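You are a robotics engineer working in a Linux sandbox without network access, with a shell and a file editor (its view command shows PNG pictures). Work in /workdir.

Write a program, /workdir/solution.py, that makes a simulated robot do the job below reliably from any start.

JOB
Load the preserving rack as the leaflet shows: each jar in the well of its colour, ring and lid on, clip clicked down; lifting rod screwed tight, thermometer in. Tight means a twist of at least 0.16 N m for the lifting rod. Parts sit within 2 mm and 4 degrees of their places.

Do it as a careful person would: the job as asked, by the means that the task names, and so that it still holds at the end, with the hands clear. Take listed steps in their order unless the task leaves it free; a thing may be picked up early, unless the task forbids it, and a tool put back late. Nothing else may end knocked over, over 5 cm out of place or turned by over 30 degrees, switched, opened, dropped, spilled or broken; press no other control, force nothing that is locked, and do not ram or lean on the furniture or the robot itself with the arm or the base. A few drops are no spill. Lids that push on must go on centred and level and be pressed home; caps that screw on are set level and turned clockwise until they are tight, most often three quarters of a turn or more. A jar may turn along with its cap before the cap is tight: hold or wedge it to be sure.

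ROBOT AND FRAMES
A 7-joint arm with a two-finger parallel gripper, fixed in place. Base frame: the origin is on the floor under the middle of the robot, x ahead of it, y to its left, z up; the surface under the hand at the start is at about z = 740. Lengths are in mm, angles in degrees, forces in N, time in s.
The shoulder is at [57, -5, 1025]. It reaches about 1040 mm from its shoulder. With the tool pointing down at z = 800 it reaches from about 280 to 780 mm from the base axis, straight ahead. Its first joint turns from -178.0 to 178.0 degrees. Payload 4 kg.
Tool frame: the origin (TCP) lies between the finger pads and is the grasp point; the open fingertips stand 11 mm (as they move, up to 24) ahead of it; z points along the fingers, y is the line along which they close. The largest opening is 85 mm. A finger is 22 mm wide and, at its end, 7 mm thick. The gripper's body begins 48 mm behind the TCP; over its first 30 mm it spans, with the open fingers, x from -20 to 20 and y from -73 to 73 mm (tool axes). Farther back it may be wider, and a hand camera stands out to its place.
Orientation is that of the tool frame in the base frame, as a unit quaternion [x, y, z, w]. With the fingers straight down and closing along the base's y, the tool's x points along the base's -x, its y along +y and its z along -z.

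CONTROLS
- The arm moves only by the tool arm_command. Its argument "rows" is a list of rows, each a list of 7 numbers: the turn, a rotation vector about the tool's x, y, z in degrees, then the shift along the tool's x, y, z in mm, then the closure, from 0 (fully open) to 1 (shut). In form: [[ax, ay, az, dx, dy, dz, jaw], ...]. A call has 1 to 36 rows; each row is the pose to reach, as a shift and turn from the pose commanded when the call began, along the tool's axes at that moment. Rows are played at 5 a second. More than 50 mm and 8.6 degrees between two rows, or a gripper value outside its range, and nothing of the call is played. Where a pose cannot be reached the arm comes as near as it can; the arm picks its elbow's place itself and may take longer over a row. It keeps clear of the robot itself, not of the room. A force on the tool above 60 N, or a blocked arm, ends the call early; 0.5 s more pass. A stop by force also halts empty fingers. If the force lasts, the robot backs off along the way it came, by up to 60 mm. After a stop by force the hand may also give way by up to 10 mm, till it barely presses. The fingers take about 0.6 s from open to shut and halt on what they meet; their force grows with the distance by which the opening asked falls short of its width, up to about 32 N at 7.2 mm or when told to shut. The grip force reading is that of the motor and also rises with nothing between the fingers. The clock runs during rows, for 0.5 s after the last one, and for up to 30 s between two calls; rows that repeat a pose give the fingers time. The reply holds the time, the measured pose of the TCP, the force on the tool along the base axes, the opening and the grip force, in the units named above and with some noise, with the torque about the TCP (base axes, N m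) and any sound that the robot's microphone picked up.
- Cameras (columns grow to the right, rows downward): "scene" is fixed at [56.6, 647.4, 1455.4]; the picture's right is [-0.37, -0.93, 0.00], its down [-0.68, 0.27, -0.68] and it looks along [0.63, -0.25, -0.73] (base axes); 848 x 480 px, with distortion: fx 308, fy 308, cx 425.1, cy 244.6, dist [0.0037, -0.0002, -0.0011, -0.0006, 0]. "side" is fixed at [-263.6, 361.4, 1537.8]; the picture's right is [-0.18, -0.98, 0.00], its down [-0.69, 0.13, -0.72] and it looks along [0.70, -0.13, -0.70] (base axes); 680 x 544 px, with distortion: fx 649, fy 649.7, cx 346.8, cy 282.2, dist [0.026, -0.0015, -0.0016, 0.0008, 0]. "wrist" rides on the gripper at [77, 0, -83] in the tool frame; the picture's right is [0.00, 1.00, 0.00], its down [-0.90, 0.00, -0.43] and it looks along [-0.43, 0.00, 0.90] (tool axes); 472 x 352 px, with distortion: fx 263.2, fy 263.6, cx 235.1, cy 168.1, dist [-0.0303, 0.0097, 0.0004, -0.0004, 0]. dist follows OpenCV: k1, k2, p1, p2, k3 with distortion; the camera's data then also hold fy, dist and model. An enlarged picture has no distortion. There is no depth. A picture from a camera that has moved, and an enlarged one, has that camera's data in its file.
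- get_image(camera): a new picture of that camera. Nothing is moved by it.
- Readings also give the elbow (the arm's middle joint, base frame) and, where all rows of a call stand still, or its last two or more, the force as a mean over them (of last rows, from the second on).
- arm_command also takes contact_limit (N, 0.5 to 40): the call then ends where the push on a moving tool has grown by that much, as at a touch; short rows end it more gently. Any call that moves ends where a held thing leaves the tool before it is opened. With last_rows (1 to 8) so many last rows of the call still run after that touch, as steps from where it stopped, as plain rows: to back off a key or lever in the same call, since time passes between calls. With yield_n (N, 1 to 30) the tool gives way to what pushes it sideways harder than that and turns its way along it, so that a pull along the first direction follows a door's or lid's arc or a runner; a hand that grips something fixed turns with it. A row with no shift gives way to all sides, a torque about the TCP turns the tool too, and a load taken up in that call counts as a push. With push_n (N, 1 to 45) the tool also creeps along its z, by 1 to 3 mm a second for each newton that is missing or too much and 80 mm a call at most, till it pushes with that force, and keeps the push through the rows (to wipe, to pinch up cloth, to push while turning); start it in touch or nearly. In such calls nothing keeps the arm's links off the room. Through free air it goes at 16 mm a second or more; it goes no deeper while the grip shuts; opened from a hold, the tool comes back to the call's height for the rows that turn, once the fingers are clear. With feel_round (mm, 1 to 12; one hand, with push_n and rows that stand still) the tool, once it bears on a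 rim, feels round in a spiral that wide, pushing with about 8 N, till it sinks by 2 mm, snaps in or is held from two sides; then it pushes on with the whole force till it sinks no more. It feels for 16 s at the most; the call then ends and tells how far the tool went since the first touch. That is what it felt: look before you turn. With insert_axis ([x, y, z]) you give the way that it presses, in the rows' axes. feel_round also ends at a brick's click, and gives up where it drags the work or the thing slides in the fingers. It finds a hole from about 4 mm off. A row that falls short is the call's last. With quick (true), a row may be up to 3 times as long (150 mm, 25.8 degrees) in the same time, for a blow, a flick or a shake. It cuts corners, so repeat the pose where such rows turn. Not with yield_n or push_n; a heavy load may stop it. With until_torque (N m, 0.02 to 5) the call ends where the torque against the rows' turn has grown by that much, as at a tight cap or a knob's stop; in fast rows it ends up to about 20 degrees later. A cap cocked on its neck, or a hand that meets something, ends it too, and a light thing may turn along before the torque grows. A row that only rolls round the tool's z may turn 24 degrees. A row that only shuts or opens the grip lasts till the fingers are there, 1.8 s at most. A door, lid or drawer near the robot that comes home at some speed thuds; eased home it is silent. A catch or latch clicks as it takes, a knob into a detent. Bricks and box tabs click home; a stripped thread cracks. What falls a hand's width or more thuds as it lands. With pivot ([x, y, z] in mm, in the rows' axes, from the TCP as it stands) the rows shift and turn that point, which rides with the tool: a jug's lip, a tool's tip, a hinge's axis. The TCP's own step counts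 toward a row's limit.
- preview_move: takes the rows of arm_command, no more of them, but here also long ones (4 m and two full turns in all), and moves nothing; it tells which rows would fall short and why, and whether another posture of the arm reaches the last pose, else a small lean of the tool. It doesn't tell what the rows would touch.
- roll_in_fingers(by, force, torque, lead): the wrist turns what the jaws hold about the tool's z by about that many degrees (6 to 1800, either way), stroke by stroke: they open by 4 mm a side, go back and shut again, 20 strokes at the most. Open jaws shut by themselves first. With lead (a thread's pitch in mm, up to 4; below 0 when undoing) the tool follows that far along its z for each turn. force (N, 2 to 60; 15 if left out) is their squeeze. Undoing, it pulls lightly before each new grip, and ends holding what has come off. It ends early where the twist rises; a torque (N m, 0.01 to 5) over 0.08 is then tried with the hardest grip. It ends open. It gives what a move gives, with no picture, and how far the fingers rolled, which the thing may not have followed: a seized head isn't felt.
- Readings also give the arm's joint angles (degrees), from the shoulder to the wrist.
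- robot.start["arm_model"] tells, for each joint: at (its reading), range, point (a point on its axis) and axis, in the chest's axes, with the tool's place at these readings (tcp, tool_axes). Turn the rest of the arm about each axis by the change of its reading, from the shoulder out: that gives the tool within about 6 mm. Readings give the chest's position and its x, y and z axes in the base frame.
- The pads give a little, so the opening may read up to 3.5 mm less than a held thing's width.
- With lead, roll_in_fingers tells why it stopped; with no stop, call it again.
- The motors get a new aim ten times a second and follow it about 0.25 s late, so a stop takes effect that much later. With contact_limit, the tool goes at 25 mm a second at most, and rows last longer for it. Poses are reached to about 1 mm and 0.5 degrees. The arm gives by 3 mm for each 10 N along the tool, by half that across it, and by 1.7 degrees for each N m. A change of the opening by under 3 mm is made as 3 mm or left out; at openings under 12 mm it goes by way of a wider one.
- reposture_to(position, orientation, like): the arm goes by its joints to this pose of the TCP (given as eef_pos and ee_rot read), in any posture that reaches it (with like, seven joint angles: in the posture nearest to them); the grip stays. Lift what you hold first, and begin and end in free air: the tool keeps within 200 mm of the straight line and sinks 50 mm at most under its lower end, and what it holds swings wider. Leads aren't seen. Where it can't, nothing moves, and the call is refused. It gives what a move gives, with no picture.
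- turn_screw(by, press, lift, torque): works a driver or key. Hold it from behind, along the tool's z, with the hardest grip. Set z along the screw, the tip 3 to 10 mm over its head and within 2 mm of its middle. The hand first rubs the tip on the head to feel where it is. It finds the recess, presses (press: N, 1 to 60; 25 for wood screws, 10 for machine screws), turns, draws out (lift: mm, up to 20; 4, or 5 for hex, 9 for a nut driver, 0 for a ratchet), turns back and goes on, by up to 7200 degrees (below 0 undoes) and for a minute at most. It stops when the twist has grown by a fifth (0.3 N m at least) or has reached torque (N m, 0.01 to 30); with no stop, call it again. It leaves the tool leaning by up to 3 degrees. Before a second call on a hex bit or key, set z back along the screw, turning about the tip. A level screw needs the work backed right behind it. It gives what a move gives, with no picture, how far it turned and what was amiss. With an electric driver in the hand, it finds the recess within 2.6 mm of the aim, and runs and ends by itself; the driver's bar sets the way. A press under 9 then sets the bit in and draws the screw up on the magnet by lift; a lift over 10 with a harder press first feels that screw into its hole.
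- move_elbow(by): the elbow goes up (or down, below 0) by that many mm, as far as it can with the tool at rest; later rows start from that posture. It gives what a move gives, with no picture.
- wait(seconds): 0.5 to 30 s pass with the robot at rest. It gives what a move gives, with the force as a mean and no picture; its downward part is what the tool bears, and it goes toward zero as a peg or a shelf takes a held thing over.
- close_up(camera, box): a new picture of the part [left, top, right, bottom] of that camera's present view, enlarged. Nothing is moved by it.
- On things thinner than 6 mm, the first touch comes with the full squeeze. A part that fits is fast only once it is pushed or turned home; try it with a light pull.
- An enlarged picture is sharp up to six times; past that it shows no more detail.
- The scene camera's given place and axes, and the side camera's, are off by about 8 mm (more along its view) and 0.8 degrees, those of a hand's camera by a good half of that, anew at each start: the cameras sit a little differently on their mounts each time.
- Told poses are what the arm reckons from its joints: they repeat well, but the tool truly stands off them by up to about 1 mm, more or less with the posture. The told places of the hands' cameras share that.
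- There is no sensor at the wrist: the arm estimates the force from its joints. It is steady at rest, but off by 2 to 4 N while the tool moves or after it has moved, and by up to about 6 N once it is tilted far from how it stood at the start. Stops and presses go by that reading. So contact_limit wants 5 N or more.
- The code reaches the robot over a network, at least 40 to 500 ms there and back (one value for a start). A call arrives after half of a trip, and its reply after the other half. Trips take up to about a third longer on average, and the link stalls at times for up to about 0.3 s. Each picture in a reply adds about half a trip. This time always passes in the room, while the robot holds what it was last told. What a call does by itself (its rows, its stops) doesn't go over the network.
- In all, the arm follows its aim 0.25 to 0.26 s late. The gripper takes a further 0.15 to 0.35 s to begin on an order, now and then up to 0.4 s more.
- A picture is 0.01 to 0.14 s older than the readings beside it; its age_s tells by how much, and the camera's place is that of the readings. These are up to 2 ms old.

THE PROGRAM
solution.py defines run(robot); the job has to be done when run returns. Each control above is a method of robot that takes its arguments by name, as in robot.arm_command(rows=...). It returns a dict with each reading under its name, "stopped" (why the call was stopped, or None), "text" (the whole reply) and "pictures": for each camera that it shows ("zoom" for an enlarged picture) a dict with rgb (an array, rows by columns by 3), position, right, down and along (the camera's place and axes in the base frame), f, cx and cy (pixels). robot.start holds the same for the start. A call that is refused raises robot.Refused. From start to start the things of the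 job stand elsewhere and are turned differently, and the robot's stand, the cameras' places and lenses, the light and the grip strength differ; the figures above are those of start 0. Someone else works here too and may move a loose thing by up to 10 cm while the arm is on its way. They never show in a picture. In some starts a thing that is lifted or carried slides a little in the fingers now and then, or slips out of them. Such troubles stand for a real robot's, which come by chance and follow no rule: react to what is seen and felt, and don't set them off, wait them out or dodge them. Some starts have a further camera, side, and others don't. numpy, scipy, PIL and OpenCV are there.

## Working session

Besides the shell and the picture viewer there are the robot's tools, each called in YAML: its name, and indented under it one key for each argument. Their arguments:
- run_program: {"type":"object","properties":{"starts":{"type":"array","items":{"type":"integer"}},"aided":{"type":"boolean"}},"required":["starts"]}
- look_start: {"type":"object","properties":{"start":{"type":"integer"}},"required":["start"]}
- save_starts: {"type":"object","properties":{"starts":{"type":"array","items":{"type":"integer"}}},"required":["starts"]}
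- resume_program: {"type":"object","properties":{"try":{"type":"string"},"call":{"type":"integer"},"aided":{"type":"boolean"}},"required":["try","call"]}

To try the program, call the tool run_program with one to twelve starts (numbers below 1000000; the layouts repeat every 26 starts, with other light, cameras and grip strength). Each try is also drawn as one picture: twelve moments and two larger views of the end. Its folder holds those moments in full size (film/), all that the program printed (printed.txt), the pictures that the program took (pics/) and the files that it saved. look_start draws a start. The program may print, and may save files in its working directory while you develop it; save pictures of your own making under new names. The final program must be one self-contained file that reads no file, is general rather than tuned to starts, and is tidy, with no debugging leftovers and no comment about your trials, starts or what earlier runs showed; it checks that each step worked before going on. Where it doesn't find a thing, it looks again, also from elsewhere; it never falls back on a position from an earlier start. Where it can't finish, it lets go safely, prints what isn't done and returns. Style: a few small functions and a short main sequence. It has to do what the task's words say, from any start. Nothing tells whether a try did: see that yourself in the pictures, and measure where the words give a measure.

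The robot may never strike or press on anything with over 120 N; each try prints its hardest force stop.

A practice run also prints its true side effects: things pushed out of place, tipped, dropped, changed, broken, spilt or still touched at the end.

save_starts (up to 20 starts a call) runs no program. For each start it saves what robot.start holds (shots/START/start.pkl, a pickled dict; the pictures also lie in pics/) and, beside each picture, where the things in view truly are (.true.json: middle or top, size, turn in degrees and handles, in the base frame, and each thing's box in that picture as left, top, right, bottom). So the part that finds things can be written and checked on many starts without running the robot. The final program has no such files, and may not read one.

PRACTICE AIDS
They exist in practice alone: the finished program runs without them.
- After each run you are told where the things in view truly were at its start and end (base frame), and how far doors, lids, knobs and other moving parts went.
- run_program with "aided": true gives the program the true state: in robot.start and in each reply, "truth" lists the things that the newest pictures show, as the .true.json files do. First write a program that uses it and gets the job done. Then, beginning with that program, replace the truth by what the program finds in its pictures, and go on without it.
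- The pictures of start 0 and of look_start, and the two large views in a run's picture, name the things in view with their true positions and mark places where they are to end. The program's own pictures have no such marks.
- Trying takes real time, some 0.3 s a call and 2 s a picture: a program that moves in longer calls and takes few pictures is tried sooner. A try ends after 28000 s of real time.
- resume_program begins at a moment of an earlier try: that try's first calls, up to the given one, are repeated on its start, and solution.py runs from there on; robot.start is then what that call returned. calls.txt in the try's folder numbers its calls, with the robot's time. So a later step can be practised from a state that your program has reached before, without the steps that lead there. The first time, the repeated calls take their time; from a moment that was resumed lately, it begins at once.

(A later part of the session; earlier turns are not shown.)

```bash
cd /workdir; cat src/c_parts.py
```

```text
# ---------------------------------------------------------------- shapes of the things
# An edge is a row of 12 numbers: point, tangent, a direction to the outside, and the tint
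# (weights of log red, green and blue) in which the inside stands out from the outside.

LIGHT = np.array([0.5, 0.4, 0.1])
WARM = np.array([0.7, 0.0, -0.7])
PALE = np.array([0.9, 0.2, -0.5])
BLACK = -0.35 * LIGHT
SHADE = np.array([0.1, -0.2, -0.9])
RED = np.array([0.7, -0.7, 0.0])
COLOURS = {"purple": np.array([0.6, -0.78, 0.18]), "green": np.array([0.25, 0.55, -0.8]),
           "orange": np.array([0.65, 0.11, -0.76]), "yellow": np.array([0.46, 0.35, -0.81])}
BLUE = np.array([-0.18, 0.0, 0.18])
WELLS = {"purple": 45, "green": 135, "orange": 225, "yellow": 315}
WELL_CIRCLE, TUBE = 66.5, np.array([88.0, 0.0, 52.0])
RAIL_END = 95.0
CLIP_HALF = [(11, 19), (16, 9), (27, 9), (28.7, 6.5), (28.7, -10.5), (27.3, -14.2), (30.7, -18.8)]
CLIP_LINE = np.array([(-x, 0, z) for x, z in CLIP_HALF[::-1]] + [(x, 0, z) for x, z in CLIP_HALF])


def edges(points, tangents, outward, tint):
    return np.hstack(np.broadcast_arrays(points, tangents, outward, tint)).astype(float)


def circle(centre, radius, tint, count=32, side=1):
    out = heading(np.arange(count) * 360 / count)
    return edges(centre + radius * out, np.cross(Z, out), side * out, tint)


def band(centre, inner, outer, tint, count=32):
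    return np.vstack([circle(centre, outer, tint, count), circle(centre, inner, tint, count, -1)])


def segment(a, b, outward, tint, count):
    a, b = np.array(a, float), np.array(b, float)
    return edges(a + np.outer((np.arange(count) + 0.5) / count, b - a), unit(b - a), outward, tint)


def rectangle(length, width, z, tint, count=10):
    ends = [np.array([x * length / 2, y * width / 2, z]) for x, y in ((1, 1), (-1, 1), (-1, -1), (1, -1))]
    return np.vstack([segment(a, b, unit(np.cross(b - a, Z)), tint, count)
                      for a, b in zip(ends, ends[1:] + ends[:1])])


def flanks(eye, radius, low, high, tint, count):
    """The two sides of a cylinder round z as seen from the eye."""
    spread = np.degrees(np.arccos(min(1.0, radius / np.hypot(*eye[:2]))))
    sides = heading(bearing(eye) + np.array([spread, -spread]))
    return np.vstack([segment(radius * s + Z * low, radius * s + Z * high, s, tint, count) for s in sides])


def rim(eye, radius, z, facing, tint, count=32):
    """The part of a cylinder's end that lies on its outline; `facing` is 1 at the top, else -1."""
    e = circle(Z * z, radius, tint, count)
    sight = eye - e[:, :3]
    keep = ((sight * e[:, 6:9]).sum(1) > 0) != (sight[:, 2] * facing > 0)
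    e[:, 6:9] += facing * Z
    return e[keep]


def jar_outline(eye, tint):
    """The coloured part; from the side also the glass mouth, which tells one end from the other."""
    parts = [rim(eye, 24.5, 47, 1, tint), rim(eye, 24.4, 3.5, -1, tint)]
    if np.hypot(*eye[:2]) > 0.15 * abs(eye[2]) + 24:
        parts.append(flanks(eye, 24.5, 3.5, 47, tint, 5))
    if np.hypot(*eye[:2]) > 1.7 * abs(eye[2] - 32):
        parts.append(rim(eye, 22, 64, 1, 1.5 * WARM, 16))
    return np.vstack(parts)


def ring_outline(eye):
    ring = band(Z, 22.5, 26.6, RED)
    tab = [segment((28, y, 1), (36, y, 1), Y * y, 1.1 * RED, 4) for y in (-6, 6)]
    return np.vstack([ring[ring[:, 0] < 25.8], *tab, segment((36.5, -6, 1), (36.5, 6, 1), X, 1.1 * RED, 4)])


def lid_outline(eye):
    """From above a lid shows its bright rim, from below and from the side only its faint glass."""
    if eye[2] > 0.25 * np.linalg.norm(eye):
        return np.vstack([circle(Z * 12, 26.6, LIGHT), circle(Z * 12, 23.4, 1.01 * LIGHT, side=-1)])
    sides = [flanks(eye, 27, 0, 12, WARM, 4)] if np.hypot(*eye[:2]) > abs(eye[2]) else []
    return np.vstack([rim(eye, 27, 12, 1, WARM), rim(eye, 27, 0, -1, WARM), *sides])


def clip_outline(eye):
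    """From its side a clip shows its bright cut edge, from above the outline of its strip."""
    parts = []
    for a, b in zip(CLIP_LINE, CLIP_LINE[1:]):
        normal, count = unit(np.cross(b - a, Y)), int(np.linalg.norm(b - a) / 5) + 1
        for s in (1, -1):
            if abs(eye[1]) > abs(eye[2]):
                offset = Y * 8 * np.sign(eye[1]) + 0.6 * s * normal
                parts.append(segment(a + offset, b + offset, s * normal, LIGHT, count))
            elif normal @ unit(eye - a) * np.sign(eye[2]) > 0.3 and min(a[2], b[2]) > -11:
                parts.append(segment(a + Y * 8 * s, b + Y * 8 * s, Y * s, PALE, 2 * count))
    for s in (1, -1):
        if abs(eye[1]) < abs(eye[2]):
            x, z = (30.7, -18.8) if eye[0] * s > 40 or eye[2] < 0 else (28.3, 8)
            parts.append(segment((x * s, -7, z), (x * s, 7, z), X * s, PALE, 8))
    return np.vstack(parts)


def rod_outline(eye):
    return np.vstack([flanks(eye, 3.7, -118, -18, PALE, 20), flanks(eye, 15.4, -7, 8, BLACK, 4),
                      rim(eye, 12.5, 13, 1, BLACK), rim(eye, 3, -125, -1, PALE, 8)])


def thermometer_outline(eye):
    return np.vstack([flanks(eye, 2.75, -98, -22, PALE, 18), flanks(eye, 19.3, -3, 4, WARM, 4),
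                      rim(eye, 19.3, 6.5, 1, WARM), rim(eye, 1, -107.5, -1, PALE, 8)])


def rod_tip(eye):
    """Held upright over the table, the rod shows its dark shaft and its brass thread."""
    return np.vstack([flanks(eye, 3.7, -110, -65, SHADE, 12), rim(eye, 3.7, -112, -1, -WARM, 16),
                      flanks(eye, 3.7, -123, -113, WARM, 4), rim(eye, 3.5, -125, -1, WARM, 16)])


def thermometer_tip(eye):
    return np.vstack([flanks(eye, 2.75, -100, -48, SHADE, 14), rim(eye, 1.2, -108.5, -1, 1.1 * SHADE, 12)])


def rack_outline(eye):
    wells = [band(WELL_CIRCLE * heading(WELLS[c]) + Z * 18, 25.5, 31, COLOURS[c], 12) for c in WELLS]
    return np.vstack([*wells, circle(Z * 7, 105, PALE, 24)])


def rack_marks(eye):
    """The rack's dark holes, which show its place more sharply than its wells do."""
    outer = [97.1 * heading(a) for a in range(0, 360, 10)]
    inner = [25 * heading(a) for a in range(0, 360, 45)]
    return np.vstack([circle(p + Z * 7, 2, -LIGHT, 6) for p in outer + inner])


def leaflet_outline(eye):
    sides = [segment((0, 211 * s, 2), (20, 211 * s, 37), Y * s, PALE, 6) for s in (1, -1)]
    return np.vstack([segment((0, -211, 2), (0, 211, 2), -X, PALE, 30), *sides])


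def grid(corner, *sides, pitch=5.0):
    """Points over the line, face or block that the sides span."""
    spans = [np.outer(np.linspace(0, 1, int(np.linalg.norm(s) / pitch) + 2), s) for s in sides]
    return np.array([corner + sum(p) for p in itertools.product(*spans)])


def drum(centre, radius, low, high):
    """Points over the side and the ends of a cylinder."""
    rings = [(radius, z) for z in np.linspace(low, high, int((high - low) / 6) + 2)]
    rings += [(r, z) for r in np.arange(radius - 8, 0, -8) for z in (low, high)]
    return np.vstack([circle(centre + Z * z, r, Z, int(r * 1.3) + 4)[:, :3] for r, z in rings])


@dataclass
class Pinch:
    """Where the fingers can close on a thing, in its own frame."""
    place: np.ndarray
    across: np.ndarray
    width: float
    depth: float                        # how far below the place the fingertips go
    room: float                         # how much wider the fingers open
    cost: float = 0.0


@dataclass(eq=False)
class Kind:
    """What a kind of thing looks like, how it may lie on the table and where it can be held."""
    name: str
    outline: callable
    body: np.ndarray
    rests: tuple = (np.eye(4),)
    turns: range = range(1)             # the headings that a search tries
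    pitch: float = 1.0                  # the search's grid
    probe: tuple = (1.5, 2.0)           # how far inside and outside of an edge it compares
    colours: tuple = ("grey",)
    twins: range = range(1)             # turns about its z that leave it the same
    sure: float = 0.68                  # the match from which it counts as found at first sight
    pinches: list = ()

    def headings(self, rest):
        return range(1) if self.twins is ROUND and abs(rest[2, 2]) > 0.9 else self.turns

    def doubt(self, pose):
        """Much else looks like a lid that doesn't show its rim."""
        return 0.32 * (self is LID and pose[2, 2] < 0.7)


def stick_pinches(head, shaft):
    """Best near the head, where the weight is; at need over the corners of the head."""
    return ([Pinch(O, X, head, 6, 12, 1), Pinch(O, X, head, 3.5, 9, 3)]
            + [Pinch(O, unit(X + Z * skew), head + 1, 5, 13, 6) for skew in (0.3, -0.3)]
            + [Pinch(-Z * down, X, shaft, depth, 2 * depth, cost)
               for down, depth, cost in ((30, 6, 0), (48, 6, 1.5), (70, 6, 3), (27, 4, 3), (92, 4, 6))])


def clip_pinches():
    """Across the legs, between a corner and the far foot, and across the strip."""
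    foot = CLIP_LINE[0]
    return ([Pinch(Z * 2, X, 60, 6.3, room, cost) for room, cost in ((16, 0), (8, 1))]
            + [Pinch((c + foot) / 2, unit(c - foot), np.linalg.norm(c - foot) + 1, 6.3, 13, 3)
               for c in (np.array([28.2, 0, 8]), np.array([11, 0, 19]))]
            + [Pinch(place, Y, 16, 6, 10, 2) for place in (Z * 15, X * 28 - Z * 9)])


O = np.zeros(3)
ROUND = range(0, 360, 15)
STICK = dict(turns=range(0, 360, 3), pitch=1.5, probe=(2.7, 3), twins=ROUND)
PLANK = dict(turns=range(0, 180, 4), pitch=3.0, probe=(5, 6), colours=("orange", "yellow"))
JARS = {c: Kind(f"{c} jar", lambda eye, c=c: jar_outline(eye, 0.85 * COLOURS[c] + 0.15 * WARM),
                np.vstack([drum(O, 25, 0, 50), drum(O, 27, 50, 56), drum(O, 22.5, 56, 64)]),
                (np.eye(4), shift(Z * 25.2) @ turn(Y * 88)), range(0, 360, 10), 2.5, (11, 7), (c,), ROUND, 0.5,
                [Pinch(Z * z, X, 53, 10, room, cost)
                 for z, room, cost in ((46, 20, 0), (30, 20, 0.5), (46, 10, 1), (30, 10, 1.5))])
        for c in WELLS}
RING = Kind("ring", ring_outline, np.vstack([circle(Z, 26.6, Z)[:, :3], grid(X * 27 - Y * 6, X * 9.5, Y * 12)]),
            (np.eye(4), shift(Z * 15)), range(0, 360, 10), 1.25, colours=("orange", "purple"),
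            pinches=[Pinch(X * 39, Y, 11, -1.8, 8)]
            + [Pinch(24.5 * way, way, 5, -1.8, 9, 2) for way in heading(np.arange(60, 301, 30))])
LID = Kind("lid", lid_outline, drum(O, 27, 0, 12),
           (np.eye(4), shift(Z * 27) @ turn(Y * 90), shift(Z * 12) @ turn(Y * 180)), ROUND, twins=ROUND,
           pinches=[Pinch(Z * 6, X, 53.5, 3.5, room, cost) for room, cost in ((16.5, 0), (8.5, 1))])
CLIP = Kind("clip", clip_outline,
            np.vstack([grid(a - Y * 8, b - a, Y * 16, pitch=6) for a, b in zip(CLIP_LINE, CLIP_LINE[1:])]),
            (shift(Z * 19), shift(Z * 8) @ turn(X * 90), shift(Z * 19.5) @ turn(X * 180)), range(0, 360, 4),
            probe=(0.6, 2.2), twins=range(0, 360, 180), pinches=clip_pinches())
ROD = Kind("lifting rod", rod_outline, np.vstack([drum(O, 4, -125, -14), drum(O, 15.5, -14, 13)]),
           (shift(Z * 15.8) @ turn(Y * 84.5),), pinches=stick_pinches(31, 8), **STICK)
THERMOMETER = Kind("thermometer", thermometer_outline, np.vstack([drum(O, 3, -107.5, -6), drum(O, 21, -6, 6)]),
                   (shift(Z * 20.6) @ turn(Y * 80),), pinches=stick_pinches(42, 6), **STICK)
STICKS = ROD, THERMOMETER
HOLES = {ROD: (Z * 26, 6), THERMOMETER: (TUBE, 45)}          # a stick's hole in the rack: mouth and depth
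RACK = Kind("rack", rack_outline,
            np.vstack([drum(O, 105, 6, 7), drum(O, 10.5, 7, 26), drum(TUBE * [1, 1, 0], 7, 7, 52)]
                      + [circle(WELL_CIRCLE * heading(a) + Z * 23, 30, Z)[:, :3] for a in WELLS.values()]),
            turns=range(0, 360, 4), pitch=2.0, probe=(2.5, 4), colours=("grey", *COLOURS))
BOARD = Kind("ring board", lambda eye: rectangle(192, 152, 3, WARM),
             np.vstack([grid(np.array([-96, -76, 6]), X * 192, Y * 152, pitch=7)]
                       + [grid(np.array([-RAIL_END, y - 2.75, 15]), X * 2 * RAIL_END, Y * 5.5, pitch=6)
                          for y in (-55, -30, 30, 55)]), **PLANK)
STAND = Kind("stand", lambda eye: rectangle(140, 80, 3, WARM),
             np.vstack([grid(np.array([-70, -40, 6]), X * 140, Y * 80), drum(X * 30, 16, 6, 40),
                        drum(-X * 30, 16, 6, 40)]), **PLANK)
LEAFLET = Kind("leaflet", leaflet_outline,
               np.vstack([grid(-Y * 212, Y * 424, np.array([152, 0, 274]), pitch=9),
                          grid(-Y * 212 + Z * 3, Y * 424, X * 165, pitch=12)]),
               turns=range(-90, 120, 2), pitch=4.0, probe=(5, 8))


@dataclass(eq=False)
class Thing:
    kind: Kind
    pose: np.ndarray
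    match: float = 1.0                  # the share of its edges that the pictures bear out
    views: list = field(default_factory=list)
    seated: tuple = ()                  # the step by which it came onto the rack

    @property
    def place(self):
        return at(self.pose)

    @property
    def points(self):
        return carry(self.pose, self.kind.body)

    @property
    def bounds(self):
        return np.array([self.kind.body.min(0), self.kind.body.max(0)])
```

```bash
cd /workdir; cat src/d_see.py
```

```text
# ---------------------------------------------------------------- seeing

LEVEL, FREE = (20, 20, 0, 0, 0, 10), (20, 20, 4, 4, 4, 10)      # how freely a fit shifts and turns a thing


def camera_pose(picture):
    pose = shift(picture["position"])
    pose[:3, :3] = np.transpose([picture[axis] for axis in ("right", "down", "along")])
    return pose


class View:
    """An undistorted picture in log colours, blank where the fingers hide the scene."""

    def __init__(self, picture, hand, opening, correction):
        self.told = camera_pose(picture)
        self.pose = self.told @ correction
        self.focal, self.middle = picture["f"], np.array([picture["cx"], picture["cy"]])
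        self.colours = np.log(cv2.GaussianBlur(np.float32(picture["rgb"]), (0, 0), 0.6) + 12)
        for box in corners(hand_boxes(opening)[:4]):
            for side in (1, -1):
                self.hide(carry(hand, box * [1, side, 1]))

    @property
    def eye(self):
        return at(self.pose)

    def project(self, points):
        local = (points - self.eye) @ self.pose[:3, :3]
        return local[..., :2] / np.maximum(local[..., 2:], 1) * self.focal + self.middle

    def hide(self, points):
        outline = cv2.convexHull(np.int32(self.project(points).clip(-20000, 20000)))
        cv2.fillConvexPoly(self.colours, outline, [np.nan] * 3)

    def sample(self, points):
        """Colours at a two-dimensional array of points."""
        return cv2.remap(self.colours, np.float32(self.project(points)), None, cv2.INTER_LINEAR,
                         borderValue=[np.nan] * 3)

    def ground(self, pixels, height):
        rays = np.c_[(pixels - self.middle) / self.focal, np.ones(len(pixels))] @ self.pose[:3, :3].T
        return self.eye + rays * (height - self.eye[2]) / np.minimum(rays[:, 2:], -0.3)

    def field(self, height, pitch):
        """A level grid of points that covers the picture."""
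        rows, columns = self.colours.shape[:2]
        seen = self.ground(np.array([(0, 0), (columns, 0), (0, rows), (columns, rows)]), height)
        xs, ys = (np.arange(seen[:, i].min(), seen[:, i].max(), pitch) for i in (0, 1))
        return np.stack(np.broadcast_arrays(xs[None], ys[:, None], height), -1)


def placed_edges(outline, pose, eye):
    """Points, outward directions square to the line of sight, and tints of a thing's edges."""
    e = outline(carry(inverse(pose), eye))
    points, tangents, outward = carry(pose, e[:, :3]), e[:, 3:6] @ pose[:3, :3].T, e[:, 6:9] @ pose[:3, :3].T
    normals = unit(np.cross(tangents, points - eye))
    return points, normals * np.sign((normals * outward).sum(1, keepdims=True)), e[:, 9:]


def edge_offsets(view, outline, pose, reach, lenient=False):
    """For each edge point in view: how far out and how plainly the picture has that edge.

    A lenient look takes any change of colour for an edge, whatever the thing lies on.
    """
    points, normals, tints = placed_edges(outline, pose, view.eye)
    pixel = np.linalg.norm(at(pose) - view.eye) / view.focal
    gap = max(0.9 * pixel, reach / 6, 0.3)
    count = int(np.ceil(3 * max(reach, 2 * pixel) / gap))
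    steps = np.arange(-count - 3, count + 4) * gap / 3
    profile = view.sample(points[:, None] + steps[:, None] * normals[:, None])
    change, steps = profile[:, :-6] - profile[:, 6:], steps[3:-3]
    contrast = (change * tints[:, None]).sum(2)
    if lenient:
        contrast = np.maximum(contrast, 0.3 * np.linalg.norm(change, axis=2))
    seen = np.isfinite(contrast).all(1)
    contrast = contrast[seen]
    best = (np.tanh(2 * contrast) * (1 - 0.4 * (steps / steps[-1]) ** 2) + 0.5 * contrast).argmax(1)
    peak = np.maximum(contrast - 0.7 * contrast[np.arange(len(best)), best, None], 0)
    peak *= abs(steps - steps[best, None]) < 1.1 * gap
    offsets = ((peak + 1e-9) * steps).sum(1) / (peak + 1e-9).sum(1)
    plain = np.clip(contrast[np.arange(len(best)), best] / 0.12 - 0.25, 0, 1)
    return points[seen], normals[seen], offsets, plain, np.full(len(best), pixel), tints[seen, 0]


def motion_rows(frame, points, normals):
    """How each edge moves outward with a shift along and a turn about the frame's axes."""
    return np.hstack([normals @ frame[:3, :3], np.radians(np.cross(points - at(frame), normals)) @ frame[:3, :3]])


def robust_step(rows, offsets, weights, slack, scale):
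    rows = rows * slack
    step = np.zeros(rows.shape[1])
    for _ in range(6):
        w = weights / (1 + ((rows @ step - offsets) / scale) ** 2) / scale ** 2
        step = np.linalg.solve(rows.T @ (rows * w[:, None]) + 4 * np.eye(len(step)), rows.T @ (w * offsets))
    return step * slack


def small_move(step):
    return shift(step[:3]) @ turn(step[3:6])


def level_frame(pose):
    """Upright axes at a thing, x along its length."""
    along = pose[:3, 0] if abs(pose[2, 0]) < 0.7 else pose[:3, 2]
    return flat(at(pose), bearing(along))


def fit(kind, pose, views, reach=5.0, slack=LEVEL, frame=None, outline=None, lenient=False):
    """The thing drawn onto its edges in the views. Blur may swell the edges by about a pixel."""
    slack, outline = np.r_[slack, 0.5], outline or kind.outline
    for reach in (reach, reach, *np.geomspace(reach, min(reach, 1.5), 4)):
        found = [edge_offsets(view, outline, pose, reach, lenient) for view in views]
        points, normals, offsets, plain, pixel, groups = map(np.concatenate, zip(*found))
        axes = level_frame(pose) if frame is None else frame
        rows, tolerance = np.c_[motion_rows(axes, points, normals), pixel], 0.4 + 0.7 * pixel
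        step = robust_step(rows, offsets, plain, slack, np.maximum(tolerance / 2, reach / 3))
        pose = axes @ small_move(step) @ inverse(axes) @ pose
    step[6] = max(step[6], -0.4)
    agree = plain * (abs(rows @ step - offsets) < tolerance)
    names, counts = np.unique(outline(carry(inverse(pose), views[0].eye))[:, 9], return_counts=True)
    shares = [agree[groups == n].sum() / max((groups == n).sum(), 0.6 * c) for n, c in zip(names, counts)]
    return Thing(kind, pose, np.prod(shares) ** (1 / len(shares)), views)


def colour_names(thing):
    """The names that fit the colour just inside the thing's upper edges."""
    samples = [np.full(3, np.nan)]
    for view in thing.views:
        points, normals, _ = placed_edges(thing.kind.outline, thing.pose, view.eye)
        inside = (points - thing.kind.probe[0] * normals)[points[:, 2] > np.median(points[:, 2]) - 3]
        samples += [c - c.mean() for c in view.sample(inside[None])[0]]
    hue = np.nanmedian(samples, 0) if np.isfinite(samples).any() else O
    nearest = min(COLOURS, key=lambda c: between(hue, COLOURS[c]))
    return {name for name, fits in (("grey", np.linalg.norm(hue) < 0.34),
                                    (nearest, hue @ COLOURS[nearest] > 0.15)) if fits}


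def guesses(kind, rest, view, count):
    """The likeliest poses of a kind of thing in one view, by trying all places and headings."""
    points, normals, tints = placed_edges(kind.outline, rest, Z * 1e4 + X)
    keep = np.linspace(0, len(points) - 1, min(len(points), 56)).astype(int)
    points, normals, tints = points[keep], normals[keep], tints[keep]
    places = view.field(TABLE + np.median(points[:, 2]), kind.pitch)
    colours, (height, width) = view.sample(places), places.shape[:2]
    pad = int((np.hypot(*points.T[:2]).max() + 10) / kind.pitch)
    layers = {}
    for tint in set(map(tuple, tints)):
        level = np.pad((colours @ tint - 4 * sum(tint)) * 40 + 128, pad, constant_values=np.nan).clip(1, 254)
        layers[tint] = np.uint8(np.nan_to_num(level, nan=0)), np.uint8(np.nan_to_num(level, nan=255))
    best, angles = np.zeros((height, width), np.uint8), np.zeros((height, width), np.int16)
    cap = 9
    for angle in kind.headings(rest):
        inner, outer = ((carry(turn(Z * angle), points + d * normals)[:, :2] / kind.pitch).round().astype(int)
                        + pad for d in (-kind.probe[0], kind.probe[1]))
        total = np.zeros((height, width), np.uint16)
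        for (ax, ay), (bx, by), tint in zip(inner, outer, map(tuple, tints)):
            step = cv2.subtract(layers[tint][0][ay:ay + height, ax:ax + width],
                                layers[tint][1][by:by + height, bx:bx + width])
            total += cv2.threshold(step, cap, cap, cv2.THRESH_TRUNC)[1]
        total = cv2.convertScaleAbs(total, alpha=100 / cap / len(points))
        angles[total > best] = angle
        best = cv2.max(best, total)
    found = []
    for _ in range(count):
        _, score, _, (x, y) = cv2.minMaxLoc(best)
        if score > 45:
            found.append((score, flat(places[y, x] * [1, 1, 0] + Z * TABLE, angles[y, x]) @ rest))
        cv2.circle(best, (x, y), int(18 / kind.pitch), 0, -1)
    return found


def calibrate(rack, views):
    """The true seat of the hand camera, as a correction, and the rack's pose along with it."""
    pose, correction = rack.pose, np.eye(4)
    slack = np.array([10, 10, 0, 0, 0, 3, 5, 5, 5, 1, 1, 1])
    for outline, reach in [(rack_outline, r) for r in (10, 10, 6, 3, 2)] + [(rack_marks, 1.2)] * 3:
        found, rows = [edge_offsets(v, outline, pose, reach) for v in views], []
        for view, (points, normals, *_) in zip(views, found):
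            rows.append(np.hstack([motion_rows(pose, points, normals), -motion_rows(view.pose, points, normals)]))
        _, _, offsets, plain, *_ = map(np.concatenate, zip(*found))
        step = robust_step(np.vstack(rows), offsets, plain, slack, reach / 3)
        pose, correction = pose @ small_move(step), correction @ small_move(step[6:])
        for view in views:
            view.pose = view.told @ correction
    return correction, Thing(RACK, pose, np.mean(plain * (abs(offsets) < 1)))


def colour_cast(views):
    """How the colour of the table, the bluest thing in the views, differs from its plain blue."""
    colours = np.vstack([view.colours[::8, ::8].reshape(-1, 3) for view in views])
    table = np.median(colours[colours @ WARM < np.nanpercentile(colours @ WARM, 35)], 0)
    return table - table.mean() - BLUE


def table_outline(views, known=None):
    """The convex outline of the blue table top, as far as it is known and seen."""
    points = [] if known is None else [known[:, 0]]
    for view in views:
        blue = cv2.erode(np.uint8(view.colours @ WARM < -0.14), np.ones((7, 7)))
        points.append(view.ground(np.argwhere(blue[::4, ::4])[:, ::-1] * 4, TABLE)[:, :2])
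    return cv2.convexHull(np.float32(np.vstack(points)))


def depth_in(outline, place):
    return cv2.pointPolygonTest(outline, (float(place[0]), float(place[1])), True)


def seeing(views, place):
    return [v for v in views if np.isfinite(v.sample(place[None, None])).all()]


def locate(kind, views, allowed, count, astray=False, lifts=(0,), likely=()):
    """The allowed things of a kind that the views show, the best first.

    Things that are astray may lie askew on top of others, and so be lifted.
    """
    rests = [shift(Z * lift) @ rest for lift in lifts for rest in kind.rests]
    hints = [g for view in views for rest in rests for g in guesses(kind, rest, view, count + 2)]
    tried, found = [], []
    for pose in [*likely, *(pose for _, pose in sorted(hints, key=lambda g: 100 * kind.doubt(g[1]) - g[0]))]:
        is_new = not any(np.allclose(pose, p, rtol=0, atol=[0.2, 0.2, 0.2, 4]) for p in tried)
        if len(tried) < 10 * (count + len(rests)) and is_new and allowed(Thing(kind, pose)):
            tried.append(pose)
            level = fit(kind, pose, seeing(views, at(pose)) or views, 2 * kind.pitch + 3)
            found.append(level)
            for lenient, doubt in ((False, 0.05), (True, 0.15)) if astray and level.match < 0.85 else ():
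                found.append(fit(kind, pose, level.views, 2 * kind.pitch + 3, FREE, lenient=lenient))
                found[-1].match -= doubt + kind.doubt(pose)
            level.match -= kind.doubt(pose)
    things = []
    for thing in sorted(found, key=lambda t: -t.match):
        if (all(apart(thing.place, t.place) > 25 for t in things) and allowed(thing)
                and colour_names(thing) & set(kind.colours)):
            things.append(thing)
    return things
```

```bash
cd /workdir; cat src/e_bench.py
```

```text
# ---------------------------------------------------------------- the workplace

STOCK = {**dict.fromkeys([BOARD, STAND, *JARS.values(), ROD, THERMOMETER], 1), RING: 4, LID: 4, CLIP: 4}
SIGHT = 14.5                            # the camera's clearest line of sight, from the tool's z


class Bench:
    """The arm, its camera, and what is known of the things on the table."""

    def __init__(self, robot):
        self.arm = Arm(robot)
        self.lens = robot.start["pictures"]["wrist"]
        self.mount = inverse(self.arm.pose) @ camera_pose(self.lens)
        self.correction, self.cast = np.eye(4), O
        self.table, self.things = None, []
        self.held = None                # the thing in the fingers, and the grasp
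        self.tried = []                 # the poses in which the hand came for things in this step
        self.lost = {}                  # for each kind, where one was last lost
        self.sweeps = 0
        self.surveyed = self.rack_known = False

    def of(self, kind):
        return [t for t in self.things if t.kind is kind]

    def loose(self, kind):
        return [t for t in self.of(kind) if not t.seated]

    def lacks(self, kind):
        return STOCK[kind] - len(self.of(kind))

    def forget(self, thing, place):
        self.things.remove(thing)
        self.lost[thing.kind] = place * [1, 1, 0] + Z * TABLE

    @property
    def rack(self):
        return self.of(RACK)[0].pose

    def in_hole(self, stick):
        mouth, depth = HOLES[stick]
        return self.rack @ shift(mouth - Z * (depth + stick.body[:, 2].min()))

    def on_rack(self, things):
        return [t for t in things if t.kind in STOCK and apart(t.place, at(self.rack)) < 100]

    def on_table(self, place):
        """Whether a loose thing could be there."""
        x, y, _ = carry(inverse(self.of(LEAFLET)[0].pose), place)
        return depth_in(self.table, place) > 0 and not (x > 0 and abs(y) < 205)

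    def obstacles(self, *but):
        return np.vstack([np.empty((0, 3))] + [t.points for t in self.things if t not in but])

    def picture(self, points, margin=10):
        """An enlarged wrist picture that takes in the points."""
        local = carry(inverse(self.arm.pose @ self.mount @ self.correction), points)
        pixels = local[:, :2] / local[:, 2:].clip(30) * self.lens["f"] + [self.lens["cx"], self.lens["cy"]]
        size = np.array(self.lens["rgb"].shape[1::-1])
        margin = margin * self.lens["f"] / local[:, 2].clip(30).mean()
        low = (pixels.min(0) - margin).clip(0, size - 60)
        high = (pixels.max(0) + margin).clip(low + 60, size)
        reply = self.arm.robot.close_up(camera="wrist", box=[int(v) for v in (*low, *high)])
        view = View(reply["pictures"]["zoom"], self.arm.pose, self.arm.width, self.correction)
        view.colours -= self.cast
        return view

    def look(self, place, radius, distance=410, side=0.0, slant=None, offset=O):
        """Moves the camera over a place and takes a picture; none where it can't get there."""
        reach, angle = radial(place + offset)
        slant = np.clip((reach - 620) / 14, 0, 35) if slant is None else slant
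        pose = tool(O, angle + side, slant + SIGHT)
        sight = heading(angle + side) * np.sin(np.radians(slant)) - Z * np.cos(np.radians(slant))
        goal = shift(place + offset - distance * sight - at(pose @ self.mount)) @ pose
        path = self.arm.plan(goal, self.obstacles())
        if path is None or self.arm.follow(path):
            return []
        return [self.picture(circle(place, radius, Z)[:, :3], 0)]


def find_table(bench):
    angles = sorted(range(-60, 101, 40), reverse=bool(radial(at(bench.arm.pose))[1] > 20))
    views = [v for a in angles for v in bench.look(polar(660, a, TABLE), 600, 455, slant=20)]
    if not views:
        raise Trouble("the table was not seen")
    bench.cast = colour_cast(views)
    for view in views:
        view.colours -= bench.cast
    bench.table = table_outline(views)


def sweep(bench):
    """Close views that cover the table within the arm's reach, from other places each time."""
    views, stagger = [], bench.sweeps * 0.38 % 1
    bench.sweeps += 1
    for i, reach in enumerate(np.array([330, 510, 690, 860]) + 60 * stagger):
        step = np.degrees(200 / reach)
        for angle in np.arange(step * stagger - 90, 120, step)[::(-1) ** i]:
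            if depth_in(bench.table, polar(reach, angle, TABLE)) > -45:
                views += bench.look(polar(reach, angle, TABLE), 175)
    bench.table = table_outline(views, bench.table)
    return views


def find_fixture(bench, kind, views, depth):
    """The one thing of a kind that stands at least `depth` from the table's edge."""
    found = bench.of(kind) + locate(kind, views, lambda t: depth_in(bench.table, t.place) > depth, 1)
    if not found:
        raise Trouble(f"the {kind.name} was not found")
    return max(found, key=lambda thing: thing.match)


def find_rack(bench, views):
    """Finds the rack and the leaflet, and sets the camera true by the rack."""
    rack, leaflet = find_fixture(bench, RACK, views, 80), find_fixture(bench, LEAFLET, views, 100)
    load = [thing for thing in bench.things if thing.seated]
    bench.things = [t for t in bench.things if t.kind is not LEAFLET] + [leaflet]
    middle, across = rack.place + Z * 10, heading(radial(rack.place)[1] + 90)
    close = [v for s in (-150, 150) for v in bench.look(middle, 110, 330, offset=across * s)]
    for distance, side, slant in ((300, 90, 10), (230, 120, -SIGHT), (230, 0, -SIGHT), (230, -120, -SIGHT),
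                                  (300, -90, 10)):
        close += bench.look(middle, 110, distance, side, slant)
    for view, thing in itertools.product(close, load):
        view.hide(carry(rack.pose @ inverse(bench.rack), thing.points))
    correction, rack = calibrate(rack, close)
    if rack.match < 0.4:
        raise Trouble("the rack was not seen clearly")
    for thing in load:
        thing.pose = rack.pose @ inverse(bench.rack) @ thing.pose
    for view in views:
        view.pose = view.told @ correction
    leaflet.pose = fit(LEAFLET, leaflet.pose, views, 10).pose
    bench.things = [t for t in bench.things if t.kind is not RACK] + [rack]
    bench.correction, bench.rack_known = correction, True


def check_rack(bench):
    """Sees by its holes whether the rack still stands where it did."""
    view = bench.picture(bench.of(RACK)[0].points, 0)
    for thing in bench.on_rack(bench.things):
        view.hide(thing.points)
    view.hide(carry(bench.arm.pose, bench.arm.load.points))
    plain = edge_offsets(view, rack_marks, bench.rack, 1.5)[3]
    if len(plain) > 40 and plain.mean() < 0.2:
        bench.of(RACK)[0].match, bench.rack_known = 0.3, False
        raise Trouble("the rack has moved")


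def check_load(bench):
    """Sees whether the rings and lids that nothing holds down are still on their jars."""
    load = [thing for thing in bench.things if thing.seated]
    for thing in load:
        top = max((t for t in load if apart(t.place, thing.place) < 20), key=lambda t: t.place[2])
        views = bench.look(thing.place, 45, 250) if thing is top and thing.kind in (RING, LID) else []
        if views and fit(thing.kind, thing.pose, views).match < 0.2:
            bench.forget(thing, thing.place)


def add_things(bench, kinds, views, again, lifts=(0,)):
    """Adds what the views show of missing things, the clearest first; a repeated search is less choosy."""
    plates = cKDTree(np.vstack([t.points[:, :2] for kind in (RACK, BOARD, STAND) for t in bench.of(kind)]))

    def is_possible(thing):
        alike = bench.of(ROD) + bench.of(THERMOMETER) if thing.kind in STICKS else bench.of(thing.kind)
        ground = TABLE + 6.5 * (plates.query(thing.points[:, :2])[0] < 5)
        return (bench.on_table(thing.place) and all(apart(thing.place, t.place) > 25 for t in alike)
                and np.mean(thing.points[:, 2] < ground - 4) < 0.1)

    found = [thing for kind in filter(bench.lacks, kinds) for thing in locate(
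        kind, views, is_possible, bench.lacks(kind), again > 0 or kind in STICKS, lifts,
        [bench.in_hole(kind)] if kind in STICKS else [])]
    for thing in sorted(found, key=lambda t: -t.match):
        if thing.match > thing.kind.sure - 0.1 * again and bench.lacks(thing.kind) and is_possible(thing):
            bench.things.append(thing)


def search_near(bench, kind, place, again):
    """Looks closely, from over a place and from round it, for a thing that was lost there."""
    offsets = O, *(120 * heading(radial(place)[1] + np.arange(0, 360, 90) + 30 * again))
    views = [view for offset in offsets for view in bench.look(place, 150, 350, offset=offset)]
    add_things(bench, [kind], views, again + 1, (0, 9, 20, 40, 68))


def survey(bench):
    """Finds the table and the rack where they are not known, and all that is not yet on the rack."""
    bench.arm.straighten()
    if bench.table is None:
        find_table(bench)
    views = sweep(bench)
    if not bench.rack_known:
        find_rack(bench, views)
    check_load(bench)
    bench.things = bench.of(RACK) + bench.of(LEAFLET) + [t for t in bench.on_rack(bench.things) if not t.views]
    for again in range(3):
        views = sweep(bench) if again else views
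        for view in views:
            view.hide(bench.of(LEAFLET)[0].points)
        add_things(bench, (BOARD, STAND), views, again)
        add_things(bench, STOCK, views, again)
        for kind in filter(bench.lacks, bench.lost):
            search_near(bench, kind, bench.lost[kind], again)
        if not any(map(bench.lacks, STOCK)):
            break
    bench.surveyed = True
```

```bash
cd /workdir; cat src/f_hand.py
```

```text
# ---------------------------------------------------------------- choosing grasps and places

TILTS = 0, 10, 20, 35, 45, 52, 58
STEEP = -0.45                           # the fingers always point down by more than this


@dataclass
class Grasp:
    pose: np.ndarray                    # the hand, in the thing's frame
    opening: float
    width: float                        # what the fingers read when they hold it
    cost: float = 0.0
    shallow: bool = False               # the fingertips feel their way down to what the thing lies on


def pinch(place, facing, tilt, width):
    """The hand with the low end of its pads, shut to `width`, at a place."""
    x = -11 * np.clip(tilt / 40, -1, 1)
    lift = (11 - abs(x)) * abs(np.sin(np.radians(tilt)))
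    return tool(place + Z * lift, facing, tilt) @ shift([-x, 0, -fingertip(width)])


def is_upright(thing, within=25):
    return between(thing.pose[:3, 2], Z) < within


def grasp_of(thing, hand, opening, width, cost=0.0, shallow=False):
    return Grasp(inverse(thing.pose) @ hand, opening, width, cost, shallow)


def jar_grasps(jar):
    return [grasp_of(jar, tool(carry(jar.pose, Z * 52), facing, tilt), opening, 53.5, tilt / 8 + cost)
            for facing in ROUND for tilt in (0, 8, 16, 26) for opening, cost in ((74, 0), (63, 1))
            if is_upright(jar, 6)]


def lid_grasps(lid):
    return [grasp_of(lid, pinch(lid.place + Z * 2.5, facing, tilt, 54), opening, 53.5, tilt / 12 + cost)
            for facing in ROUND for tilt in (0, 10, 20, 30, 42) for opening, cost in ((70, 0), (62, 1))
            if is_upright(lid, 4)]


def turning_lid_grasps(_):
    """Aslant from either face, so that the same hand holds a lid lying flat and standing on its edge."""
    return [Grasp(about(Z * 6, turn(X * flip)) @ pinch(Z * 1.5, facing, 45, 54), 70, 53.5, 3)
            for flip in (0, 180) for facing in ROUND]


def tab_grasps(ring, depth=7, cost=0):
    """The fingers reach down past both sides of the tab."""
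    return [Grasp(shift([39 + out, 0, -depth]) @ turn([lean, tilt, 0]) @ pinch(O, 180, 0, 12), 19, 11,
                  cost + out + (abs(lean) + abs(tilt)) / 2, depth < 0)
            for out in (0, 2) for lean in (0, -3, 3) for tilt in (0, -3, 3)]


def tab_tip_grasps(ring):
    """The very fingertips pinch the tab where it lies flat on something."""
    return tab_grasps(ring, -1.8, 4)


def push_grasps(ring, way):
    """The open fingers stand behind the ring, outside of its rails."""
    behind = flat(ring.place, bearing(way)) @ shift([-33, 0, -4])
    return [grasp_of(ring, behind @ turn([lean, tilt, 0]) @ pinch(O, 180, 0, 39), 39, 39,
                     (abs(lean) + abs(tilt)) / 4) for lean in (0, -3, 3, -6, 6) for tilt in (0, -6, 6)]


def rake_grasps(thing, way):
    """The shut fingertips stand just over the table behind a part of the thing."""
    grasps, foot = [], flat(thing.place * [1, 1, 0] + Z * (TABLE + 6), bearing(way))
    for behind, aside, side, tilt in itertools.product(
            range(5, 50, 8), (0, -9, 9), (0, -12, 12), TILTS):
        hand = pinch(carry(foot, [-behind, aside, 0]), radial(thing.place)[1] + side, tilt, 0)
        if hand_gap(hand, 0, thing.points) > 2:
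            grasps.append(grasp_of(thing, hand, 0, 0, behind / 15 + abs(aside) / 6 + tilt / 30))
    return grasps


def turning_clip_grasps(clip):
    """Across the legs of a clip on its side, and aslant, so that the same hand can stand it on its feet."""
    place, way = carry(clip.pose, Z * 2) - Z * 6.3, bearing(-clip.pose[:3, 2])
    return [grasp_of(clip, pinch(place, way, tilt, 61), opening, 60, cost + abs(tilt - 45) / 15)
            for tilt in (45, 40, 50) for opening, cost in ((76, 0), (68, 1)) if abs(clip.pose[2, 1]) > 0.95]


def hump_grasps(clip):
    along = bearing(clip.pose[:3, 0])
    return [grasp_of(clip, pinch(carry(clip.pose, Z * 11), along + back, tilt, 16), 32, 16, abs(tilt) / 8)
            for back in (0, 180) for tilt in (0, 10, 20, 30) if is_upright(clip, 8)]


def head_grasps(thing):
    """Over the head toward the foot, so that the same hand can hold a stick or a jar upright."""
    height, width, depth = {ROD: (0, 31, 8), THERMOMETER: (0, 42, 12)}.get(thing.kind, (40, 53, 12))
    place, way = carry(thing.pose, Z * height), bearing(-thing.pose[:3, 2])
    return [grasp_of(thing, tool(place, way, tilt) @ shift(Z * (depth - fingertip(width))), width + 16, width,
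                     abs(tilt - 45) / 10) for tilt in (45, 38, 52)]


def face_grasps(stick):
    """Between the two faces of the head, short of the shaft. The rod's knob tapers, so it holds less well."""
    along, (width, cost) = stick.pose[:3, 2], (25.5, 7) if stick.kind is ROD else (12, 2.5)
    askew, short = about(stick.place, swing(along * [1, 1, 0], along)), shift(-Z * (6 + fingertip(width)))
    return [grasp_of(stick, askew @ tool(stick.place, bearing(along) + side, tilt) @ short, width + 14, width,
                     cost + tilt / 25) for side in (90, -90) for tilt in TILTS]


def any_grasps(thing):
    """All ways to pinch the thing, however it lies."""
    grasps, body = face_grasps(thing) if thing.kind in STICKS else [], thing.points
    twins = np.arange(0, 180, 7.5) if thing.kind.twins is ROUND else thing.kind.twins
    for p, twin, side in itertools.product(thing.kind.pinches, twins, (1, -1)):
        frame = thing.pose @ turn(Z * twin)
        place, across = carry(frame, p.place), side * frame[:3, :3] @ p.across
        slope = abs(between(across, Z) - 90)
        for tilt in TILTS if slope < 50 else ():
            hand = about(place, swing(across * [1, 1, 0], across)) @ pinch(
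                place - Z * p.depth, bearing(across) + 90, tilt, p.width)
            if hand_gap(hand, p.width + 3, body) > 0:
                grasps.append(grasp_of(thing, hand, p.width + p.room, p.width, p.cost + (slope + tilt) / 20,
                                       p.depth < 0))
    return grasps


def backed(hand):
    return hand @ shift(-Z * 72 / max(-hand[2, 2], 0.75))


def raised(hand, height=70):
    return shift(Z * height) @ hand


def awkwardness(hand, opening, obstacles):
    """The cost of having the hand at a thing, and of the ways there and back; infinite if it won't do."""
    if hand[2, 2] > STEEP or wrist_angles(hand) is None:
        return np.inf
    poses = hand, backed(hand), raised(hand)
    cost = sum(map(strain, poses)) / 2
    if cost == np.inf or hand_bottom(hand, opening) < TABLE - 0.5:
        return np.inf
    near = obstacles[apart(obstacles, at(hand)) < 330]
    gap = min(hand_gap(pose, opening, near) for pose in (*poses, hand @ shift(-Z * 25)))
    return cost + max(0, 10 - gap) / 3 if gap > 1.5 else np.inf


def ranked_grasps(bench, thing, grasps):
    """The grasps that will do, with their costs, the best first; one that was tried before costs more."""
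    obstacles, costs = bench.obstacles(thing), []
    for grasp in grasps:
        hand = thing.pose @ grasp.pose
        repeats = sum(np.allclose(hand, pose, rtol=0, atol=[0.1, 0.1, 0.1, 8]) for pose in bench.tried)
        costs.append(grasp.cost + 2 * repeats + awkwardness(hand, grasp.opening, obstacles))
    return [(c, g) for c, g in sorted(zip(costs, grasps), key=lambda pair: pair[0]) if c < np.inf]


def ranked_targets(bench, thing, grasp, targets, roll):
    """The targets, and their twins, at which the grasp can deliver the thing; the best first."""
    obstacles, found = bench.obstacles(thing), []
    for i, target in enumerate(targets):
        for pose in (target @ turn(Z * a) for a in thing.kind.twins):
            cost = awkwardness(pose @ grasp.pose, grasp.opening, obstacles)
            if cost < np.inf:
                found.append((cost + i / 10 + abs(wrist_angles(pose @ grasp.pose)[3] - roll) / 150, pose))
        if found and min(cost for cost, _ in found) < 1.5 + i / 8:
            break
    return sorted(found, key=lambda pair: pair[0])


def best_grasp(bench, thing, grasps, targets):
    """The least awkward grasp that serves for both taking and placing, with its cost."""
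    best, ups = (np.inf, None), [(t @ turn(Z * a))[2, :3] for t in targets[:1] for a in thing.kind.twins]
    grasps = [g for g in grasps if any(up @ g.pose[:3, 2] < STEEP for up in ups)]
    for cost, grasp in ranked_grasps(bench, thing, grasps)[:25]:
        if cost < best[0] - 0.7:
            placed = ranked_targets(bench, thing, grasp, targets, wrist_angles(thing.pose @ grasp.pose)[3])
            if placed and cost + placed[0][0] < best[0]:
                best = cost + placed[0][0], grasp
    return best


def free_spots(bench, thing):
    """Roomy places within easy reach, the best first."""
    nearest = cKDTree(bench.obstacles(thing)[:, :2])
    spots = [polar(r, a, TABLE) for r in range(380, 690, 25) for a in np.arange(-80, 110, 1500 / r)]
    room = [min(nearest.query(s[:2])[0], depth_in(bench.table, s) + 10, 110) for s in spots]
    worth = [r - apart(s, thing.place) / 25 - abs(radial(s)[0] - 540) / 10 for r, s in zip(room, spots)]
    chosen = []
    for i in np.argsort(worth)[::-1]:
        if room[i] > 45 and len(chosen) < 12 and all(apart(spots[i], s) > 55 for s in chosen):
            chosen.append(spots[i])
    return chosen


def free_poses(bench, thing, rest, next_grasps):
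    """Poses on free table in which one of the next grasps will be easy."""
    obstacles = bench.obstacles(thing)
    nearest, found = cKDTree(obstacles[:, :2]), []
    for i, spot in enumerate(free_spots(bench, thing)):
        for angle in range(0, 360, 30 if len(thing.kind.headings(rest)) > 1 else 360):
            there = Thing(thing.kind, flat(spot, radial(spot)[1] + angle) @ rest)
            if (nearest.query(there.points[:, :2])[0].min() > 18
                    and min(depth_in(bench.table, p) for p in there.points[::7]) > 25):
                grasps = next_grasps(there)
                cost = min((awkwardness(there.pose @ g.pose, g.opening, obstacles)
                            for g in grasps if g.cost < grasps[0].cost + 0.6), default=0)
                found.append((cost + i / 5, there.pose))
    return [pose for cost, pose in sorted(found, key=lambda pair: pair[0])[:14] if cost < 8]


# ---------------------------------------------------------------- taking and setting down

def holds(arm, grasp):
    return grasp.width - 4.5 < arm.width < grasp.width + 3.5


def look_again(bench, thing, slack=LEVEL):
    """Updates a thing's pose from a new picture; tells how far it was off."""
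    view = bench.picture(thing.points)
    for lenient, needed in ((False, thing.kind.sure / 2), (bool(thing.views), 0.55)):
        seen = fit(thing.kind, thing.pose, [view], 5, slack, lenient=lenient)
        if seen.match > needed:
            break
    else:
        bench.forget(thing, thing.place)
        raise Trouble(f"the {thing.kind.name} is not where it should be")
    if thing.views and apart(seen.place, thing.place) < 5:
        seen = fit(thing.kind, seen.pose, [view] * 4 + thing.views, 2, lenient=lenient)
    else:
        thing.views = []
    off = np.linalg.norm(seen.points - thing.points, axis=1).max()
    thing.pose = seen.pose
    return off


def approach(bench, thing, grasp):
    """Goes over the thing, looks at it once more and lowers the open fingers; tells the hand's aim."""
    arm = bench.arm
    bench.tried.append(thing.pose @ grasp.pose)
    for _ in range(3):
        arm.opening = grasp.opening
        hand = thing.pose @ grasp.pose
        arm.travel(backed(hand), bench.obstacles(), then=[hand, raised(hand)])
        if look_again(bench, thing) < 6:
            break
    hand = thing.pose @ grasp.pose
    if awkwardness(hand, grasp.opening, bench.obstacles(thing)) == np.inf:
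        raise Misfit(f"no room for the hand at the {thing.kind.name}")
    arm.line(hand @ shift(-Z * 34))
    touched = arm.line(hand @ shift(-Z * 8), contact_limit=8)
    if touched or arm.line(hand @ shift(Z * 4 * grasp.shallow), contact_limit=6):
        if np.linalg.norm(at(arm.pose) - at(hand)) > 3.5:
            raise Trouble(f"the hand met something at the {thing.kind.name}")
    return hand


def take(bench, thing, grasp):
    arm, hand = bench.arm, approach(bench, thing, grasp)
    arm.grip(grasp.width - 1.5 if grasp.shallow else 0)
    if not holds(arm, grasp):
        arm.grip(grasp.opening)
        raise Trouble(f"the fingers missed the {thing.kind.name}")
    sideways = Y * at(inverse(arm.pose) @ hand)[1]
    arm.load = Thing(thing.kind, inverse(arm.pose @ shift(sideways)) @ thing.pose)
    bench.held = thing, grasp
    if arm.line(raised(arm.pose), 10):
        raise Trouble(f"the {thing.kind.name} did not come up")


def regauge(bench, reach, slack, outline=None):
    """Measures how the thing sits in the fingers now; tells whether it was seen there."""
    arm = bench.arm
    expected = Thing(arm.load.kind, arm.pose @ arm.load.pose)
    view = bench.picture(expected.points, 2 * reach)
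    seen = fit(expected.kind, expected.pose, [view], reach, slack, arm.pose @ shift(Z * 15), outline)
    if seen.match > 0.45:
        arm.load.pose = inverse(arm.pose) @ seen.pose
    return seen.match > 0.45


def bring(bench, targets, height=45):
    """Carries the thing over one of the targets and tells which."""
    arm, (thing, grasp) = bench.arm, bench.held
    for _, target in ranked_targets(bench, thing, grasp, targets, arm.reading["joint angles"][6])[:6]:
        hand = target @ inverse(arm.load.pose)
        path = arm.plan(raised(hand, height), bench.obstacles(thing), then=[hand])
        if path:
            if arm.follow(path) or not arm.is_holding:
                raise Trouble(f"the {thing.kind.name} did not arrive")
            return target
    raise Trouble(f"no way to bring the {thing.kind.name} to its place")


def lower(bench, target, entry=3.0):
    """Lowers the thing till it bears on something; tells how much too high it is then."""
    arm = bench.arm
    hand = target @ inverse(arm.load.pose)
    arm.line(raised(hand, entry + 12), 10)
    if not arm.line(raised(hand, entry + 2), contact_limit=7):
        arm.line(raised(hand, -6), contact_limit=6)
    return arm.pose[2, 3] - hand[2, 3]


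def feel_in(bench, target, depth):
    """Lowers the thing `depth` into its hole; where it bears on the rim, tries a little to each side."""
    arm, (thing, grasp) = bench.arm, bench.held
    across = bearing(arm.pose[:3, 1])
    for distance, angle in [(0, 0), *itertools.product((2.2, 4.4), (90, -90, 0, 180))]:
        high = lower(bench, shift(distance * heading(across + angle)) @ target, depth)
        if high < depth / 2:
            if high > -4.5 and holds(arm, grasp):
                return
            break
        arm.nudge(Z * 6)
    raise Trouble(f"the {thing.kind.name} does not go in")


def let_go(bench, pose=None):
    """Opens the fingers and draws the hand back."""
    arm, (thing, grasp) = bench.arm, bench.held
    thing.pose, thing.views = arm.pose @ arm.load.pose if pose is None else pose, []
    arm.load = bench.held = None
    arm.grip(grasp.opening)
    arm.line(backed(arm.pose), 15)


def settled(bench, target):
    """The target, moved level to where the held thing is."""
    return shift((at(bench.arm.pose @ bench.arm.load.pose) - at(target)) * [1, 1, 0]) @ target


def set_down(bench, targets):
    """Sets the thing down by touch, as it may have slid in the fingers."""
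    target = bring(bench, targets)
    lower(bench, target, 20)
    if not bench.arm.is_holding:
        raise Trouble(f"the {bench.held[0].kind.name} slipped out")
    let_go(bench, settled(bench, target))


def is_covered(bench, thing):
    """Whether a stick lies on or over the thing."""
    for stick in bench.loose(ROD) + bench.loose(THERMOMETER):
        if stick is not thing:
            distance, nearest = cKDTree(thing.points[:, :2]).query(stick.points[:, :2])
            under = thing.points[nearest[distance < 5], 2].max(initial=0)
            if (stick.points[distance < 5, 2] > under).any():
                return True
    return False


def handiest(bench, things, grasps_of, targets_of):
    """The thing that is easiest to move, with its grasp and its targets; or None."""
    best = np.inf, None
    for thing in sorted(things, key=lambda t: radial(t.place)[0]):
        if best[0] > 3 and not is_covered(bench, thing):
            targets = targets_of(thing)
            cost, grasp = best_grasp(bench, thing, grasps_of(thing), targets)
            if cost < best[0]:
                best = cost, (thing, grasp, targets)
    return best[1]


def move_one(bench, things, grasps_of, rest, next_grasps):
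    """Sets one of the things on free table, ready for its next grasp; tells whether it could."""
    choice = handiest(bench, things, grasps_of, lambda t: free_poses(bench, t, rest, next_grasps))
    if choice:
        take(bench, *choice[:2])
        set_down(bench, choice[2])
    return bool(choice)
```

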